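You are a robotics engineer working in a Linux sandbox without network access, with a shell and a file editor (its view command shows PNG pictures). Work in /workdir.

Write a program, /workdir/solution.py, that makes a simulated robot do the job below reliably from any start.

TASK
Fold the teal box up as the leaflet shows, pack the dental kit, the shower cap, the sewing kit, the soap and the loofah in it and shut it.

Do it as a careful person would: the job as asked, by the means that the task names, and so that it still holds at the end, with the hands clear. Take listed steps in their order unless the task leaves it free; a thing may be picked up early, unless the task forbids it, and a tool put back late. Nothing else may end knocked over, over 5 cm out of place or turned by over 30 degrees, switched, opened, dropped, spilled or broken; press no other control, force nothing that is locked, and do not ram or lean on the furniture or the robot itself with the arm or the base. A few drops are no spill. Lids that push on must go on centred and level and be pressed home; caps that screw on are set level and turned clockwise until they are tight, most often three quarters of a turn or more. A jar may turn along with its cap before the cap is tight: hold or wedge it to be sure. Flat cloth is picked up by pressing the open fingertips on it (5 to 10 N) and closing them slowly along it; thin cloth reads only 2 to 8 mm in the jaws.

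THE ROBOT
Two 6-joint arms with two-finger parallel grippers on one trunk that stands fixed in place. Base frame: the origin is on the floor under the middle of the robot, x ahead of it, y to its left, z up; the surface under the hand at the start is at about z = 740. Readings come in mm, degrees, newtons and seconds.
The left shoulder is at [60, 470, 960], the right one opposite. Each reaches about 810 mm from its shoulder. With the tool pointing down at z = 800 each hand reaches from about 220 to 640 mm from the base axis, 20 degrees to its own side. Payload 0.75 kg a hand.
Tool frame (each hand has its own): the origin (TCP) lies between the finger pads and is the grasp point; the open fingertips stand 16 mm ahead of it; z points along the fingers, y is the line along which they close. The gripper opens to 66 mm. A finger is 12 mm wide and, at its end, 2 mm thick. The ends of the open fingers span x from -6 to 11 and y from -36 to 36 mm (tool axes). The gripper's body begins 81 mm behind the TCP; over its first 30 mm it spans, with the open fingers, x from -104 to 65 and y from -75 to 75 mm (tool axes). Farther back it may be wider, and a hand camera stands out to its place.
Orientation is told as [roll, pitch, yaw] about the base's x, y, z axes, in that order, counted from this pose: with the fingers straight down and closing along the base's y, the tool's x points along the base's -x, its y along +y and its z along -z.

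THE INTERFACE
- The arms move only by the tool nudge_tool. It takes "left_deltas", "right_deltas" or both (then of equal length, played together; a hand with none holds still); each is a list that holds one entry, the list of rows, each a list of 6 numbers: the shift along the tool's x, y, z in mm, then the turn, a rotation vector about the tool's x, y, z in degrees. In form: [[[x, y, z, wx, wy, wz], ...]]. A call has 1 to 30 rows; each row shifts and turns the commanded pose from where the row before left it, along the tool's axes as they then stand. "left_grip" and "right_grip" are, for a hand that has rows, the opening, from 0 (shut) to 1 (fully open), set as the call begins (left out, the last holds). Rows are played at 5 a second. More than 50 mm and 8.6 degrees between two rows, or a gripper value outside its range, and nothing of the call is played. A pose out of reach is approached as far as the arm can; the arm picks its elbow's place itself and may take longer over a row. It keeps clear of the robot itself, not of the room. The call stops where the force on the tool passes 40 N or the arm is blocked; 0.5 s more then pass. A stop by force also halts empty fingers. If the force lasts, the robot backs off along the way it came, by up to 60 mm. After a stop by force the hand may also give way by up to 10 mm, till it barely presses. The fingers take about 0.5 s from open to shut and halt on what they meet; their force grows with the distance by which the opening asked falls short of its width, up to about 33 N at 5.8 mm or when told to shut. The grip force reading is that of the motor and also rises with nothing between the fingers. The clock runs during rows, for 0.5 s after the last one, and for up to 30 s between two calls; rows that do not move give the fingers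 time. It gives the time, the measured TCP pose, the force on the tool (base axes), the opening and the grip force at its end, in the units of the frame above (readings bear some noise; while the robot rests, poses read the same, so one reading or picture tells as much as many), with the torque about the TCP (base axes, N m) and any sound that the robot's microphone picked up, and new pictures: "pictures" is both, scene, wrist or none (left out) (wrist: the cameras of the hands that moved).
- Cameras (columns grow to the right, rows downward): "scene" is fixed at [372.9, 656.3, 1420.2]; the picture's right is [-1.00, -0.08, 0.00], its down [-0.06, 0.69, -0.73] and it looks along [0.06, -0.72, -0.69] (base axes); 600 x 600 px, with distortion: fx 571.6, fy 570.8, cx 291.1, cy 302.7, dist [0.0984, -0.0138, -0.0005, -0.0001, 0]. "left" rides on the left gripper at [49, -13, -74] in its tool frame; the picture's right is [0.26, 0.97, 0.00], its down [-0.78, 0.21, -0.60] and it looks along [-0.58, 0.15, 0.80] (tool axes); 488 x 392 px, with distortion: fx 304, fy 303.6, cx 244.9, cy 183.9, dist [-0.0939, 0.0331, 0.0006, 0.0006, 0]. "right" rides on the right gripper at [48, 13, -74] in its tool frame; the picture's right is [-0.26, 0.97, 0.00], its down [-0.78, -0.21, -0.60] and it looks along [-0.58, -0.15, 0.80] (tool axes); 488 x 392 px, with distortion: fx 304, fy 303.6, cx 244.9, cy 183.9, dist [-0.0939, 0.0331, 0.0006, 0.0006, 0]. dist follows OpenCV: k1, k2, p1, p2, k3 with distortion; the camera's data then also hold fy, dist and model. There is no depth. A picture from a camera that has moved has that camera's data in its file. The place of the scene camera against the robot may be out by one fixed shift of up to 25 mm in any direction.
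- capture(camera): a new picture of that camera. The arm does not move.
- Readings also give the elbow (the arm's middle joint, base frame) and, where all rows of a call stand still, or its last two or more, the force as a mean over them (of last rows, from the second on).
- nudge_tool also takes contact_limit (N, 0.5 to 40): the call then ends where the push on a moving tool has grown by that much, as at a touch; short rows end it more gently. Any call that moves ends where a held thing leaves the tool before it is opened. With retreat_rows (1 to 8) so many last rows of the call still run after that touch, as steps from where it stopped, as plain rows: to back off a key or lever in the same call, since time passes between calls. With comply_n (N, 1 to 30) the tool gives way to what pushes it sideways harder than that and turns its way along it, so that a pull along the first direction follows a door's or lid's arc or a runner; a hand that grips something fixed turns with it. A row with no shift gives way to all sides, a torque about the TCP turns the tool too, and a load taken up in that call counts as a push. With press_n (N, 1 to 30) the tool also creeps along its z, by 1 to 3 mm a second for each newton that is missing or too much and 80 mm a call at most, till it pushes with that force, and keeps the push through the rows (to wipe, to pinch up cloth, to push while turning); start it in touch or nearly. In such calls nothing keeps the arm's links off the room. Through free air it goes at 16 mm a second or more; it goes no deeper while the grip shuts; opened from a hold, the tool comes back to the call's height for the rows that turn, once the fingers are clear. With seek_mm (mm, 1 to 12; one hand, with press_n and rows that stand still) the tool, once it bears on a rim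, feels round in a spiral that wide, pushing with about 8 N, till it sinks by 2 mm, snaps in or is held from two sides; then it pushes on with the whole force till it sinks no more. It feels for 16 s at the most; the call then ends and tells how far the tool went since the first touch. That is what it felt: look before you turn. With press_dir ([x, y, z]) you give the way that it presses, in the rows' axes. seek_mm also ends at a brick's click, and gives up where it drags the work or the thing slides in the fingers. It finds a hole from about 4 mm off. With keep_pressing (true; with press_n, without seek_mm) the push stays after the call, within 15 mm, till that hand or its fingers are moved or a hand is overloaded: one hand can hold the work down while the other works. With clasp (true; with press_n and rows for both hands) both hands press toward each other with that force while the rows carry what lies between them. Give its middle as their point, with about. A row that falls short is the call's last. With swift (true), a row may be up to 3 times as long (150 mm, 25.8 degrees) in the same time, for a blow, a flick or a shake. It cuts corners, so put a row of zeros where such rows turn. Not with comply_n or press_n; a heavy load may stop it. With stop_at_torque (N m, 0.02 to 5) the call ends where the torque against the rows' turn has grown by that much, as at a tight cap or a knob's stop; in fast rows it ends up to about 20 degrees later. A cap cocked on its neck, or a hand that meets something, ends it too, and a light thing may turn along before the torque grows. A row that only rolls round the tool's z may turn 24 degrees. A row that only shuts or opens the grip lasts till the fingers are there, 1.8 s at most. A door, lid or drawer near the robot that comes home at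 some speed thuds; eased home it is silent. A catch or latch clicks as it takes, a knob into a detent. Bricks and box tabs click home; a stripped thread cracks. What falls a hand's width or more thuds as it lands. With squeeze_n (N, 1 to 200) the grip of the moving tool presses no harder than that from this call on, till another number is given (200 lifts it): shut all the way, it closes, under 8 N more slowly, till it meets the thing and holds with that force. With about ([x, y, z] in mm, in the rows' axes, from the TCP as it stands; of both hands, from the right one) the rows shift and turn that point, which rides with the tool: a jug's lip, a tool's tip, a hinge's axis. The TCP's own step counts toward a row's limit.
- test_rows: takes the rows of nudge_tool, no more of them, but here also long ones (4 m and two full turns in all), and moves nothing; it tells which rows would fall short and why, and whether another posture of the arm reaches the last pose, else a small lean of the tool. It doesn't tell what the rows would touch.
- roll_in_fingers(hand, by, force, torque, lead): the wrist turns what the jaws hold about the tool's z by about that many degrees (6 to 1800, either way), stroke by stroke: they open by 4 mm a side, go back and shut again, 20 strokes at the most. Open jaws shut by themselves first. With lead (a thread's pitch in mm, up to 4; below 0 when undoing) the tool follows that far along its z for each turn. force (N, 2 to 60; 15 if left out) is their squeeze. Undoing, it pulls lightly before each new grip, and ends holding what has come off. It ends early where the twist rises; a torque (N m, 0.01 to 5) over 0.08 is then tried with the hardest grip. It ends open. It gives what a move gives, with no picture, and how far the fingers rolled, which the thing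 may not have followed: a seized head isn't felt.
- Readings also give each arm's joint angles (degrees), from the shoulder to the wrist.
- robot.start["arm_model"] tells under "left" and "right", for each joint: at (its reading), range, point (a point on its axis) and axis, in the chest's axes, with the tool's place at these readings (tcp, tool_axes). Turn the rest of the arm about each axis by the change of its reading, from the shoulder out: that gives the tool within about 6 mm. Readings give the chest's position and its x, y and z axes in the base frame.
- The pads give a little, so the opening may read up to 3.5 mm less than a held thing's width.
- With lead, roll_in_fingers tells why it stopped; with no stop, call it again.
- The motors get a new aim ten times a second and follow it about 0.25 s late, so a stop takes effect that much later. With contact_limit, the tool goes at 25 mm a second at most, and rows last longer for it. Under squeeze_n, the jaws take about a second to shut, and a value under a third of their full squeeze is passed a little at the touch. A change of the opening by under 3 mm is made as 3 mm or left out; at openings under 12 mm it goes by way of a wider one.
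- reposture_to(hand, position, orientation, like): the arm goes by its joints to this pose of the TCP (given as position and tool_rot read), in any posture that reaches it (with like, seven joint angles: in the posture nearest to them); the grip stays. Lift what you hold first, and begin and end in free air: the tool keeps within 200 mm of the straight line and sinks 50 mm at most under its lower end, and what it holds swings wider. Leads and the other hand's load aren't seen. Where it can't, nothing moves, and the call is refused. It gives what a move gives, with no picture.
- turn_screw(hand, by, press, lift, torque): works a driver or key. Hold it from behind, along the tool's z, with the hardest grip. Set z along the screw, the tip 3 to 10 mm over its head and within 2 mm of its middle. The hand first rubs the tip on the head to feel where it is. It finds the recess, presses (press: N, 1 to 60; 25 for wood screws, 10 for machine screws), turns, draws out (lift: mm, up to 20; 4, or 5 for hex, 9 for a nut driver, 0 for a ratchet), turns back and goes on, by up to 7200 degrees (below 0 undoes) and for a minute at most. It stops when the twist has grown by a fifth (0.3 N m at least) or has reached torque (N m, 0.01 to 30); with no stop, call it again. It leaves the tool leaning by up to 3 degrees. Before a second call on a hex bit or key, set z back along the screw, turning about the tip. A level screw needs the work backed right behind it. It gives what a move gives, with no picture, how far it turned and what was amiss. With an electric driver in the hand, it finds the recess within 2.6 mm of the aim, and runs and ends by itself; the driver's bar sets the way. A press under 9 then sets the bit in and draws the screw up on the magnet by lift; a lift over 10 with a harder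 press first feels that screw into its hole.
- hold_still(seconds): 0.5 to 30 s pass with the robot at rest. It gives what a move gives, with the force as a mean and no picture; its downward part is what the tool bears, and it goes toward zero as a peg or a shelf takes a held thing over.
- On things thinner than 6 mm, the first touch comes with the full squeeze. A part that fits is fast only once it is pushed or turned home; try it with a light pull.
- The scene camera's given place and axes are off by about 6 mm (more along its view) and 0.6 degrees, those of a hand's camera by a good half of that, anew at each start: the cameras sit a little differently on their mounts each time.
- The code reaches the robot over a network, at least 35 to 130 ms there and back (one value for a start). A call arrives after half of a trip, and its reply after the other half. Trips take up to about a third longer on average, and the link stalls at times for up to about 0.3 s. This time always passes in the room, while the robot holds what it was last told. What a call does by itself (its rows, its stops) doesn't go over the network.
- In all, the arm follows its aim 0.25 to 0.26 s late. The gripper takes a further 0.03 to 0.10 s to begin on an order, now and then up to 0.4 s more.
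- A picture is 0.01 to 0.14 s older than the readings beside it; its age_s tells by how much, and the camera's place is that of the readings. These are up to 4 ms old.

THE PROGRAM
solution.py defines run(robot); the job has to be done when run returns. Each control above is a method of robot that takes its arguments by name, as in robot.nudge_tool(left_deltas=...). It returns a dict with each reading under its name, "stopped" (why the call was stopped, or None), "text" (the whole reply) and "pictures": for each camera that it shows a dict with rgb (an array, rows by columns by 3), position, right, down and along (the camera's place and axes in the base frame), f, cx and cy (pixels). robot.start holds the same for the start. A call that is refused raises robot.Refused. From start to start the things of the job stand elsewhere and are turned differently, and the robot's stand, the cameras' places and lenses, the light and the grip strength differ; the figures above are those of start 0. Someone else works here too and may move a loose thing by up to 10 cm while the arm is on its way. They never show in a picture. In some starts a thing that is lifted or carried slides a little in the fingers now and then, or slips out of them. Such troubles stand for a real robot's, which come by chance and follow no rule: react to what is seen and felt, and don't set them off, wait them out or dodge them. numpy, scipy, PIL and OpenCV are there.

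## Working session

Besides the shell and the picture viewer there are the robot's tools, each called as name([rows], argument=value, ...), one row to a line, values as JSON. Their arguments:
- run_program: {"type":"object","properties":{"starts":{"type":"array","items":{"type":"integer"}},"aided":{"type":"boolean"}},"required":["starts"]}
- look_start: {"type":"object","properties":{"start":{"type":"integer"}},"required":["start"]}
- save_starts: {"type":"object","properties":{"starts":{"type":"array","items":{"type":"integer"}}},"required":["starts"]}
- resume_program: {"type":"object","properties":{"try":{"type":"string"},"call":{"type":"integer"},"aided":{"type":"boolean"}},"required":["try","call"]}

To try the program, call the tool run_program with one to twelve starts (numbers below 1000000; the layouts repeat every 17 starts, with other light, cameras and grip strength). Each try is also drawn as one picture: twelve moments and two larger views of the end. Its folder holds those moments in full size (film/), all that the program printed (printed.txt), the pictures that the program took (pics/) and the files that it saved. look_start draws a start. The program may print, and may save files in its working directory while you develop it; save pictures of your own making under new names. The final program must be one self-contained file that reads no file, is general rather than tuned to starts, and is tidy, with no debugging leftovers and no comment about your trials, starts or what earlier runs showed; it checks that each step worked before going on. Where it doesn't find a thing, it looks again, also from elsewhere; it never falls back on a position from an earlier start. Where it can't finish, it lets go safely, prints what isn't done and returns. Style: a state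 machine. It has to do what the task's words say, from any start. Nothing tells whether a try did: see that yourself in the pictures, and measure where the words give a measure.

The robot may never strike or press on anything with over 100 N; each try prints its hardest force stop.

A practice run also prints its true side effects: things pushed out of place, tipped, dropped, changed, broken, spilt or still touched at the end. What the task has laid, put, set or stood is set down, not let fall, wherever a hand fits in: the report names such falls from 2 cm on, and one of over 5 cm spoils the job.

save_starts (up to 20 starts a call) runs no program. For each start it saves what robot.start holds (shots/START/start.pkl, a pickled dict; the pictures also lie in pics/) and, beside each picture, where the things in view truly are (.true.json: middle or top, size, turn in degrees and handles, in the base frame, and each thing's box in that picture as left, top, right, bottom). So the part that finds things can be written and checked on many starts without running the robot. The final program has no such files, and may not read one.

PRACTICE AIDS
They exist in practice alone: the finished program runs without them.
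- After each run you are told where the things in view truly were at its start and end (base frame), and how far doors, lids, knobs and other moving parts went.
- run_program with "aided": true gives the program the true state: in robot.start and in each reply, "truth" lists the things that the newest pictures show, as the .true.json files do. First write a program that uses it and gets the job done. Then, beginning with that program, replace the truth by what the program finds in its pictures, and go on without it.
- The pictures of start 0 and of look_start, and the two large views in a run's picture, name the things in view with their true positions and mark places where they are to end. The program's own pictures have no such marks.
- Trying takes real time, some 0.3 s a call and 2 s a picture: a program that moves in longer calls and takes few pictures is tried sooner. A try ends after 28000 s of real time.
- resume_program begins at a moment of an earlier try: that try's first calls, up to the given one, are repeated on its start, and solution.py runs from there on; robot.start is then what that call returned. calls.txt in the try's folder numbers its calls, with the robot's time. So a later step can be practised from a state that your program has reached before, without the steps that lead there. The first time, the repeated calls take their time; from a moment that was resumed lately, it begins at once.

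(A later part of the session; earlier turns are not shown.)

View /workdir/v/a.png

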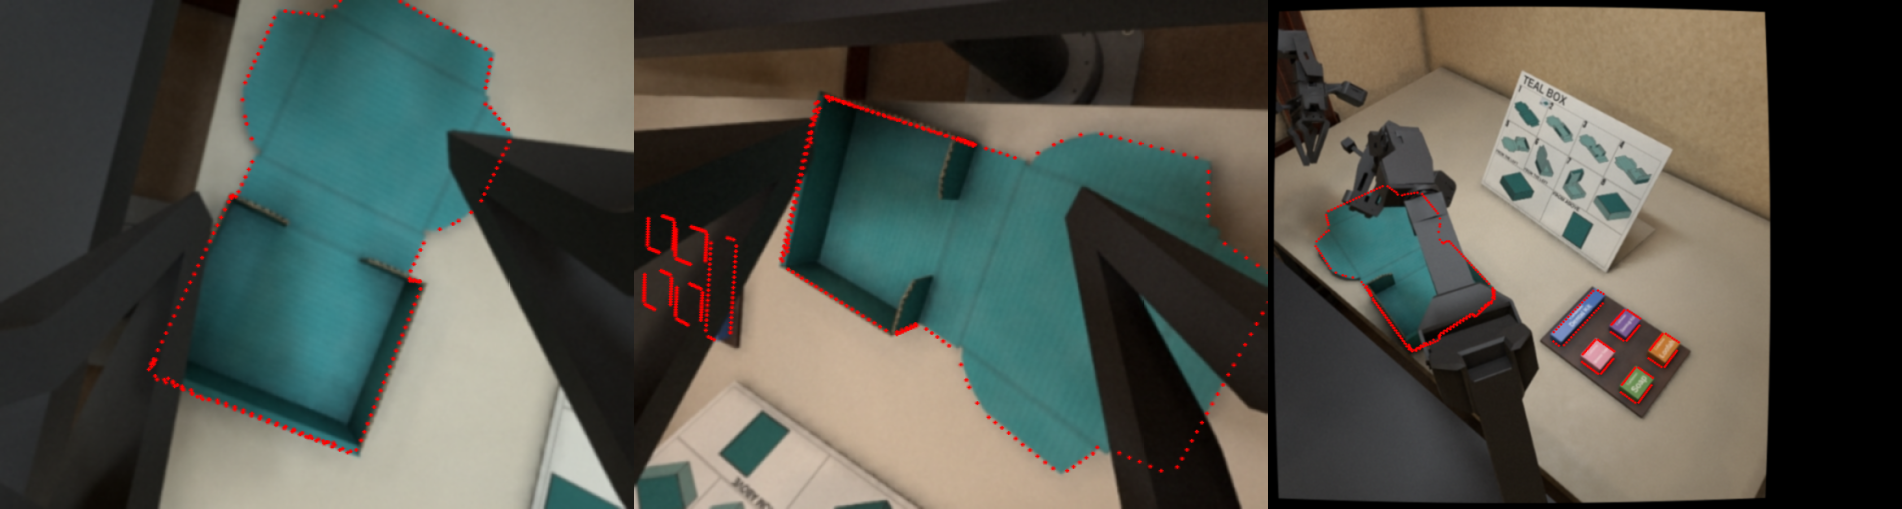

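```bash
cd /workdir && ls && wc -l src/* && cat cfg.json && cat build.sh && nproc
```

```text
__pycache__
an1.py
an10.py
an11.py
an2.py
an3.py
an4.py
an5.py
an6.py
an7.py
an8.py
an9.py
bg.sh
brief.sh
build.sh
calls.sh
cfg.json
core.py
d1.txt
d2.txt
dev.py
dev_solution.py
devjob.py
dream.py
dream.txt
drift.py
drift2.py
dv.py
ed.py
exp1.py
f1.py
f2.py
f3.py
fake.py
flow.sh
hold.py
l2.sh
last.sh
lay.py
layouts.pkl
leaflets.pkl
lib.py
mont.py
o1
o2
odd.py
ov.py
ph.py
pics
plan.pkl
prog.py
rec.py
runs
shots
sk.py
sk2.py
sk3.py
solution.py
src
st.sh
start0
t1.py
t2.py
t3.py
t4.py
t5.py
t6.py
t7.py
t8.py
top.py
tv.py
v
world.py
  209 src/p1_geometry.py
  146 src/p2_shapes.py
  168 src/p3_vision.py
  229 src/p4_motion.py
  200 src/p5_strokes.py
  316 src/p6_plan.py
   76 src/p7_pack.py
  464 src/p8_job.py
 1808 total
{"troubles": 0, "folds": 1, "real": 900, "resume": ["063_start2/job262", "063_start4/job275", "063_start7/job234"]}
#!/bin/bash
cd /workdir; python3 - <<'PY'
import glob
open('prog.py','w').write('\n\n'.join(open(f).read() for f in sorted(glob.glob('src/p*.py'))))
PY
python3 -c "import prog"
2
```

```bash
cd /workdir && cat src/p1_geometry.py src/p2_shapes.py
```

```text
"""Folds the teal mailer box, packs the five sundries into it and shuts it.

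Lengths are in mm, angles in degrees, forces in N. Poses are 4x4 matrices.
"""
import contextlib
import itertools
from collections import namedtuple

import cv2
import numpy as np
from scipy.ndimage import map_coordinates
from scipy.spatial.transform import Rotation

TABLE = 740.0
HANDS = ('left', 'right')
OTHER = {'left': 'right', 'right': 'left'}


class Failed(Exception):
    """A step did not work out."""


class Hopeless(Failed):
    """Trying again would not help."""


class Blocked(Failed):
    """A move was stopped or fell short."""


# ------------------------------------------------------------------ geometry

inv = np.linalg.inv


def sind(a):
    return np.sin(np.radians(a))


def cosd(a):
    return np.cos(np.radians(a))


def atand(y, x):
    return np.degrees(np.arctan2(y, x))


def wrap(a):
    return (a + 180) % 360 - 180


def norm(v):
    return np.sqrt(np.einsum('...i,...i', v, v))


def grid(*axes):
    return np.stack(np.meshgrid(*axes, indexing='ij'), -1).reshape(-1, len(axes)).astype(float)


def rot(axis, deg):
    """A turn, or an array of them, about 'x', 'y' or 'z'."""
    i, j = {'x': (1, 2), 'y': (2, 0), 'z': (0, 1)}[axis]
    M = np.zeros(np.shape(deg) + (4, 4)) + np.eye(4)
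    M[..., i, i] = M[..., j, j] = cosd(deg)
    M[..., j, i] = sind(deg)
    M[..., i, j] = -M[..., j, i]
    return M


def shift(x=0., y=0., z=0.):
    """A shift, or an array of them."""
    M = np.zeros(np.broadcast(x, y, z).shape + (4, 4)) + np.eye(4)
    M[..., 0, 3], M[..., 1, 3], M[..., 2, 3] = x, y, z
    return M


def rigid(position, axes):
    M = shift(*position)
    M[:3, :3] = axes
    return M


def twist(v):
    """The pose made of a shift and a rotation vector."""
    return rigid(v[:3], Rotation.from_rotvec(v[3:6], degrees=True).as_matrix())


def untwist(M):
    return np.r_[M[:3, 3], Rotation.from_matrix(M[:3, :3]).as_rotvec(degrees=True)]


def apply(M, points):
    """Points taken through a pose, or through each of an array of poses."""
    return np.asarray(points, float) @ np.swapaxes(M[..., :3, :3], -1, -2) + (M[..., None, :3, 3] if M.ndim > 2 else M[:3, 3])


def line(A, B, mm=25., deg=6., least=1):
    """Poses from A (left out) to B in equal steps."""
    d = untwist(inv(A) @ B)
    n = max(least, int(np.ceil(max(norm(d[:3]) / mm, norm(d[3:]) / deg) - 1e-9)))
    return [A @ twist(d * (i + 1) / n) for i in range(n)]


def gap(balls, blocks):
    """The least distance between balls (centres, radii) and blocks (pose, half sizes)."""
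    centres, radii = balls
    least = np.full(centres.shape[:-2], 99.)
    for pose, half in blocks:
        d = abs((centres - pose[:3, 3]) @ pose[:3, :3]) - half
        deepest = np.maximum(np.maximum(d[..., 0], d[..., 1]), d[..., 2])
        least = np.minimum(least, (np.where(deepest < 0, deepest, norm(np.maximum(d, 0))) - radii).min(-1))
    return least


# ------------------------------------------------------------------ the arms

SHOULDER = {'left': np.array([60., 470, 960]), 'right': np.array([60., -470, 960])}
UPPER_ARM, FOREARM, HAND, ELBOW_SET = 305.9, 300.0, 199.7, 11.3
TIP, OPEN = 16.0, 66.0
DOWN = np.diag([-1., 1., -1., 1.])
DECK = (shift(-328, 0, 336), np.array([500., 1000, 500]))
COLUMN = (shift(z=500), np.array([80., 80, 500]))
PEDESTALS = [(shift(*at[:2], 900), np.array([110., 110, 250])) for at in SHOULDER.values()]
TABLE_TOP = (shift(z=TABLE - 500), np.array([2000., 2000, 500]))


def mirrored(balls, middle):
    return np.r_[balls, np.multiply(balls, [1, -1, 1, 1]), middle].astype(float)


# Balls (x, y, z, radius in the tool frame) over the hull that the robot keeps clear of itself.
HULL = mirrored([[0, 35, 3, 11], [15, 55, -13, 0], [24, 56, -45, 5], [-25, 55, -39, 3], [27, 69, -77, 0], [-17, 69, -74, 5],
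                 [-3, 73, -91, 8], [0, 28, -90, 8], [0, 42, -35, 12], [54, 21, -84, 6]],
                [[-96, 0, -115, 21], [-60, 0, -125, 14], [-25, 0, -141, 11], [0, 0, -125, 20], [2, 0, -166, 34], [1, 0, -206, 30]])


def hand_balls(opening):
    """Balls over the hand itself at this opening."""
    w = opening / 2
    return mirrored([[0, w + 2, 7, 7], [0, w + 4, -12, 11], [0, w + 8, -35, 17], [0, w + 12, -58, 23], [0, 60, -90, 17],
                     [0, 28, -92, 18], [46, 13, -88, 19]],
                    [[-86, 0, -120, 28], [-45, 0, -125, 22], [0, 0, -125, 38], [0, 0, -165, 36], [0, 0, -205, 42]])


def placed(balls, M):
    return apply(M, balls[:, :3]), balls[:, 3]


def solve(hand, M):
    """Joint angles, elbow and wrist for tool poses."""
    wrist = M[..., :3, 3] - HAND * M[..., :3, 2]
    w = wrist - SHOULDER[hand]
    head = np.arctan2(w[..., 1], w[..., 0])
    bend = np.arccos(np.clip((norm(w) ** 2 - UPPER_ARM ** 2 - FOREARM ** 2) / (2 * UPPER_ARM * FOREARM), -1, 1))
    up = np.arctan2(norm(w[..., :2]), w[..., 2]) - np.arctan2(FOREARM * np.sin(bend), UPPER_ARM + FOREARM * np.cos(bend))
    c, s = np.cos(head)[..., None], np.sin(head)[..., None]
    elbow = SHOULDER[hand] + UPPER_ARM * np.concatenate([np.sin(up)[..., None] * c, np.sin(up)[..., None] * s, np.cos(up)[..., None]], -1)
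    out, Y = c * M[..., 0, :3] + s * M[..., 1, :3], c * M[..., 1, :3] - s * M[..., 0, :3]
    c, s = np.cos(up + bend)[..., None], np.sin(up + bend)[..., None]
    X, Z = c * out - s * M[..., 2, :3], s * out + c * M[..., 2, :3]
    q = np.stack([head, up, bend, np.arctan2(Y[..., 2], X[..., 2]), np.arccos(np.clip(Z[..., 2], -1, 1)), np.arctan2(Z[..., 1], -Z[..., 0])], -1)
    return np.degrees(q) + [0, -ELBOW_SET, ELBOW_SET, 0, 0, 0], elbow, wrist


def ik(hand, M):
    return solve(hand, M)[0]


def links(hand, q):
    """The frames of waist, elbow, forearm, wrist and tool at these joint angles."""
    q = np.moveaxis(np.asarray(q, float), -1, 0)
    waist = shift(*SHOULDER[hand]) @ rot('z', q[0])
    elbow = waist @ rot('y', q[1] + ELBOW_SET) @ shift(z=UPPER_ARM)
    fore = elbow @ rot('y', q[2] - ELBOW_SET) @ shift(z=FOREARM) @ rot('z', q[3])
    wrist = fore @ rot('y', q[4])
    return waist, elbow, fore, wrist, wrist @ rot('z', q[5]) @ shift(z=HAND)


def fk(hand, q):
    return links(hand, q)[-1]


def arm_balls(hand, M, balls=HULL):
    """Balls over hand, forearm and upper arm."""
    _, elbow, wrist = solve(hand, M)
    t = np.arange(1, 7)[:, None] / 6
    fore = wrist[..., None, :] + t * (elbow - wrist)[..., None, :]
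    upper = elbow[..., None, :] + t[:4] * (SHOULDER[hand] - elbow)[..., None, :]
    return np.concatenate([apply(M, balls[:, :3]), fore, upper], -2), np.r_[balls[:, 3], [33] * 5, 48, [38] * 4]


def reach(hand, M):
    """The room (about mm) left to the ends of the joints and to the robot's deck."""
    q, _, wrist = solve(hand, M)
    span = norm(wrist - SHOULDER[hand])
    joints = np.minimum.reduce([596 - span, span - 170, 3 * (66 - q[..., 1]), 3 * (150 - abs(q[..., 3])),
                                3 * (121 - q[..., 4]), 3 * (q[..., 4] - 12), 3 * (167 - abs(q[..., 5]))])
    return np.minimum(joints + 10, gap(placed(HULL, M), [DECK, *PEDESTALS]))


def unbroken(hand, paths):
    """Whether the joints can follow these paths without a jump."""
    return (abs(np.diff(ik(hand, paths), axis=-2)) < 90).all((-1, -2))


def apart(first, second):
    """The room between two sets of balls, less what the robot keeps between its arms."""
    (A, a), (B, b) = first, second
    return (norm(A[..., :, None, :] - B[..., None, :, :]) - a[:, None] - b).min((-1, -2)) - 10
# ------------------------------------------------------------------ the things

class Shape:
    """Convex slabs on hinges. Each part: (parent, hinge point and heading, outline when all lie flat).

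    A state holds x, y, z, yaw, the tilt about the first hinge, and one angle for each hinged part.
    """
    BARE_EDGES = True

    def __init__(self, paint, thick, parts):
        self.paint, self.thick, self.names = paint, thick, list(parts)
        self.parents = [self.names.index(p) if p else None for p, _, _ in parts.values()]
        self.hinges = np.array([shift(x, y, thick / 2) @ rot('z', a) for _, (x, y, a), _ in parts.values()])
        self.unhinge = inv(self.hinges)
        self.outlines = [cv2.convexHull(np.float32(o))[:, 0].astype(float) for _, _, o in parts.values()]
        self.sides = np.zeros((len(parts), max(map(len, self.outlines)), 3))
        rim = []
        for k, outline in enumerate(self.outlines):
            for i, (a, b) in enumerate(zip(outline, np.roll(outline, -1, 0))):
                length = norm(b - a)
                out = np.array([b[1] - a[1], a[0] - b[0]]) / length
                self.sides[k, i] = *out, -out @ a
                n = int((length - 4) / min(8, np.ptp(outline, axis=0).max() / 12))
                rim += [[k, *(a + (b - a) * t), z, *out, 0] for t in (np.arange(n) + 1) / (n + 1) for z in (0, thick)]
        rim = np.array(rim)
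        self.part, self.rim, self.outward = rim[:, 0].astype(int), rim[:, 1:4], rim[:, 4:]

    def index(self, name):
        """Where a state holds this value or the angle of this part."""
        return (['x', 'y', 'z', 'yaw', 'tilt'] + self.names[1:]).index(name)

    def state(self, base=None, **values):
        s = np.r_[0, 0, TABLE, np.zeros(len(self.names) + 1)] if base is None else base.copy()
        for name, value in values.items():
            s[self.index(name)] = value
        return s

    def modes(self, **sigmas):
        """Ways in which a state may be off, each by its own amount."""
        return [self.state(0 * self.state(), **{name: sigma}) for name, sigma in sigmas.items()]

    def frames(self, state):
        """For each part, the pose that takes it from the flat pattern to its place."""
        F = self.hinges @ rot('y', -state[4:]) @ self.unhinge
        F[0] = stand(state) @ F[0]
        for k, parent in enumerate(self.parents[1:], 1):
            F[k] = F[parent] @ F[k]
        return F

    def crease(self, state, name):
        """The frame of a part's crease: on the parent's lower face, x across it and out, z up."""
        k = self.names.index(name)
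        return self.frames(state)[self.parents[k]] @ self.hinges[k] @ shift(z=-self.thick / 2)

    def blocks(self, state, skip=()):
        return [(F @ shift(*(o.min(0) + o.max(0)) / 2, self.thick / 2), np.r_[np.ptp(o, axis=0), self.thick] / 2)
                for F, o, name in zip(self.frames(state), self.outlines, self.names) if name not in skip]

    def rim_points(self, frames):
        return np.einsum('nij,nj->ni', frames[self.part, :3, :3], self.rim) + frames[self.part, :3, 3]

    def covers(self, frames, eye, rays):
        """Which of the rays from the eye meet the shape."""
        start = np.einsum('kji,kj->ki', frames[:, :3, :3], eye - frames[:, :3, 3])[:, None]
        way = rays @ frames[:, :3, :3]
        far = (self.thick / 2 - start[..., 2:]) / (way[..., 2:] + 1e-12)
        hit = start + far * way
        hit[..., 2] = 1
        return (((hit @ np.swapaxes(self.sides, 1, 2)).max(-1) <= 0) & (far[..., 0] > 0)).any(0)

    def silhouette(self, frames, eye):
        """The rim points at which the eye sees the paint end: their numbers, and the way out across the line of sight."""
        R, points = frames[self.part, :3, :3], self.rim_points(frames)
        side, face = np.einsum('nij,nj->ni', R, self.outward), R[..., 2] * np.sign(self.rim[:, 2:] - 1e-3)
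        sight = points - eye
        n = np.flatnonzero((((sight * side).sum(1) > 0) | self.BARE_EDGES) != ((sight * face).sum(1) > 0))
        out = np.cross(np.cross(side[n], face[n]), sight[n])
        out *= (np.sign((out * (side if self.BARE_EDGES else side + face)[n]).sum(1)) / (norm(out) + 1e-9))[:, None]
        free = ~self.covers(frames, eye, sight[n] + 4 * out)
        return n[free], out[free]


def stand(state):
    """The frame of a thing's footprint."""
    return shift(*state[:3]) @ rot('z', state[3])


def unplaced(state):
    """A state in the frame of its own footprint."""
    return np.r_[np.zeros(4), state[4:]]


def span(x, y0, y1, x1=None):
    """An outline from y0 to y1 that reaches x to both sides (x1 at the far end)."""
    return [(-x, y0), (x, y0), (x1 or x, y1), (-(x1 or x), y1)]


class Cuboid(Shape):
    BARE_EDGES = False

    def __init__(self, paint, length, width, height):
        super().__init__(paint, height, {'body': (None, (0, 0, 0), span(length / 2, -width / 2, width / 2))})
        self.size = np.array([length, width, height], float)


def blank():
    """The box's pattern: x to the right, y toward the lid, the origin under the middle of the base."""
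    parts = {'base': (None, (0, 86.5, -90), span(101.5, -86.5, 86.5)),
             'front': ('base', (0, -86.5, -90), span(101.5, -86.5, -137.6)),
             'top': ('front', (0, -137.6, -90), span(98.5, -137.6, -144.4)),
             'inner': ('top', (0, -144.4, -90), span(98.5, -144.4, -194.3, 96.5)),
             'back': ('base', (0, 86.5, 90), span(101.5, 86.5, 137.6)),
             'lid': ('back', (0, 137.6, 90), span(97.5, 137.6, 300.7)),
             'flap': ('lid', (0, 300.7, 90), span(92, 300.7, 344, 80))}
    for name, s in (('right', 1), ('left', -1)):
        parts[name] = ('base', (101.5 * s, 0, 90 - 90 * s), [(x * s, y) for x in (101.5, 153) for y in (-83, 83)])
        for end, e in (('front', -1), ('back', 1)):
            outline = ((104.5, 83), (151, 83), (151, 122), (141, 143), (104.5, 143))
            parts[f'{name}_{end}_ear'] = (name, (101.5 * s, 83 * e, 90 * e), [(x * s, y * e) for x, y in outline])
        outline = ((97, 143), (105, 144), (118, 156), (131, 173), (140.3, 190), (140.3, 277), (97, 294.5))
        parts[f'{name}_wing'] = ('lid', (97 * s, 233, 90 - 90 * s), [(x * s, y) for x, y in outline])
    return Shape(Paint(183, 22, .22), 3., parts)


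# A hue, how far it may be off, and the least saturation.
Paint = namedtuple('Paint', 'hue slack saturation')

BOX = blank()
BOARD = Cuboid(None, 180, 240, 8)
ITEMS = {'dental kit': Cuboid(Paint(219, 16, .3), 150, 28, 20),
         'shower cap': Cuboid(Paint(346, 22, .2), 50, 46, 20),
         'sewing kit': Cuboid(Paint(270, 25, .2), 56, 40, 17),
         'soap': Cuboid(Paint(103, 30, .22), 54, 40, 19),
         'loofah': Cuboid(Paint(30, 14, .55), 56, 38, 22)}

# The leaflet's face, with points on it that lie in its teal drawings and between them.
LEAFLET_FACE = shift(y=-96.5) @ rot('x', 60)
LEAFLET_PAINT = Paint(165, 42, .1)
LEAFLET_INK = [(x + d, y) for x, y in ((-101, 48), (101, 30), (101, 62), (-152, 142), (-54, 130), (52, 126), (152, 143),
                                       (-152, 218), (-52, 227), (52, 226), (152, 228)) for d in (-14, 14)]
LEAFLET_PAPER = [(x, y) for x in (-180, -25, 40, 170) for y in (25, 70)] + [(x, y) for x in (-100, 0, 100) for y in (115, 190, 280)]


def leaflet_blocks(pose, slack):
    return [(pose @ LEAFLET_FACE @ shift(y=150), np.array([210., 150, 0]) + slack),
            (pose @ shift(y=55, z=130), np.array([210., 42, 130]) + slack)]
```

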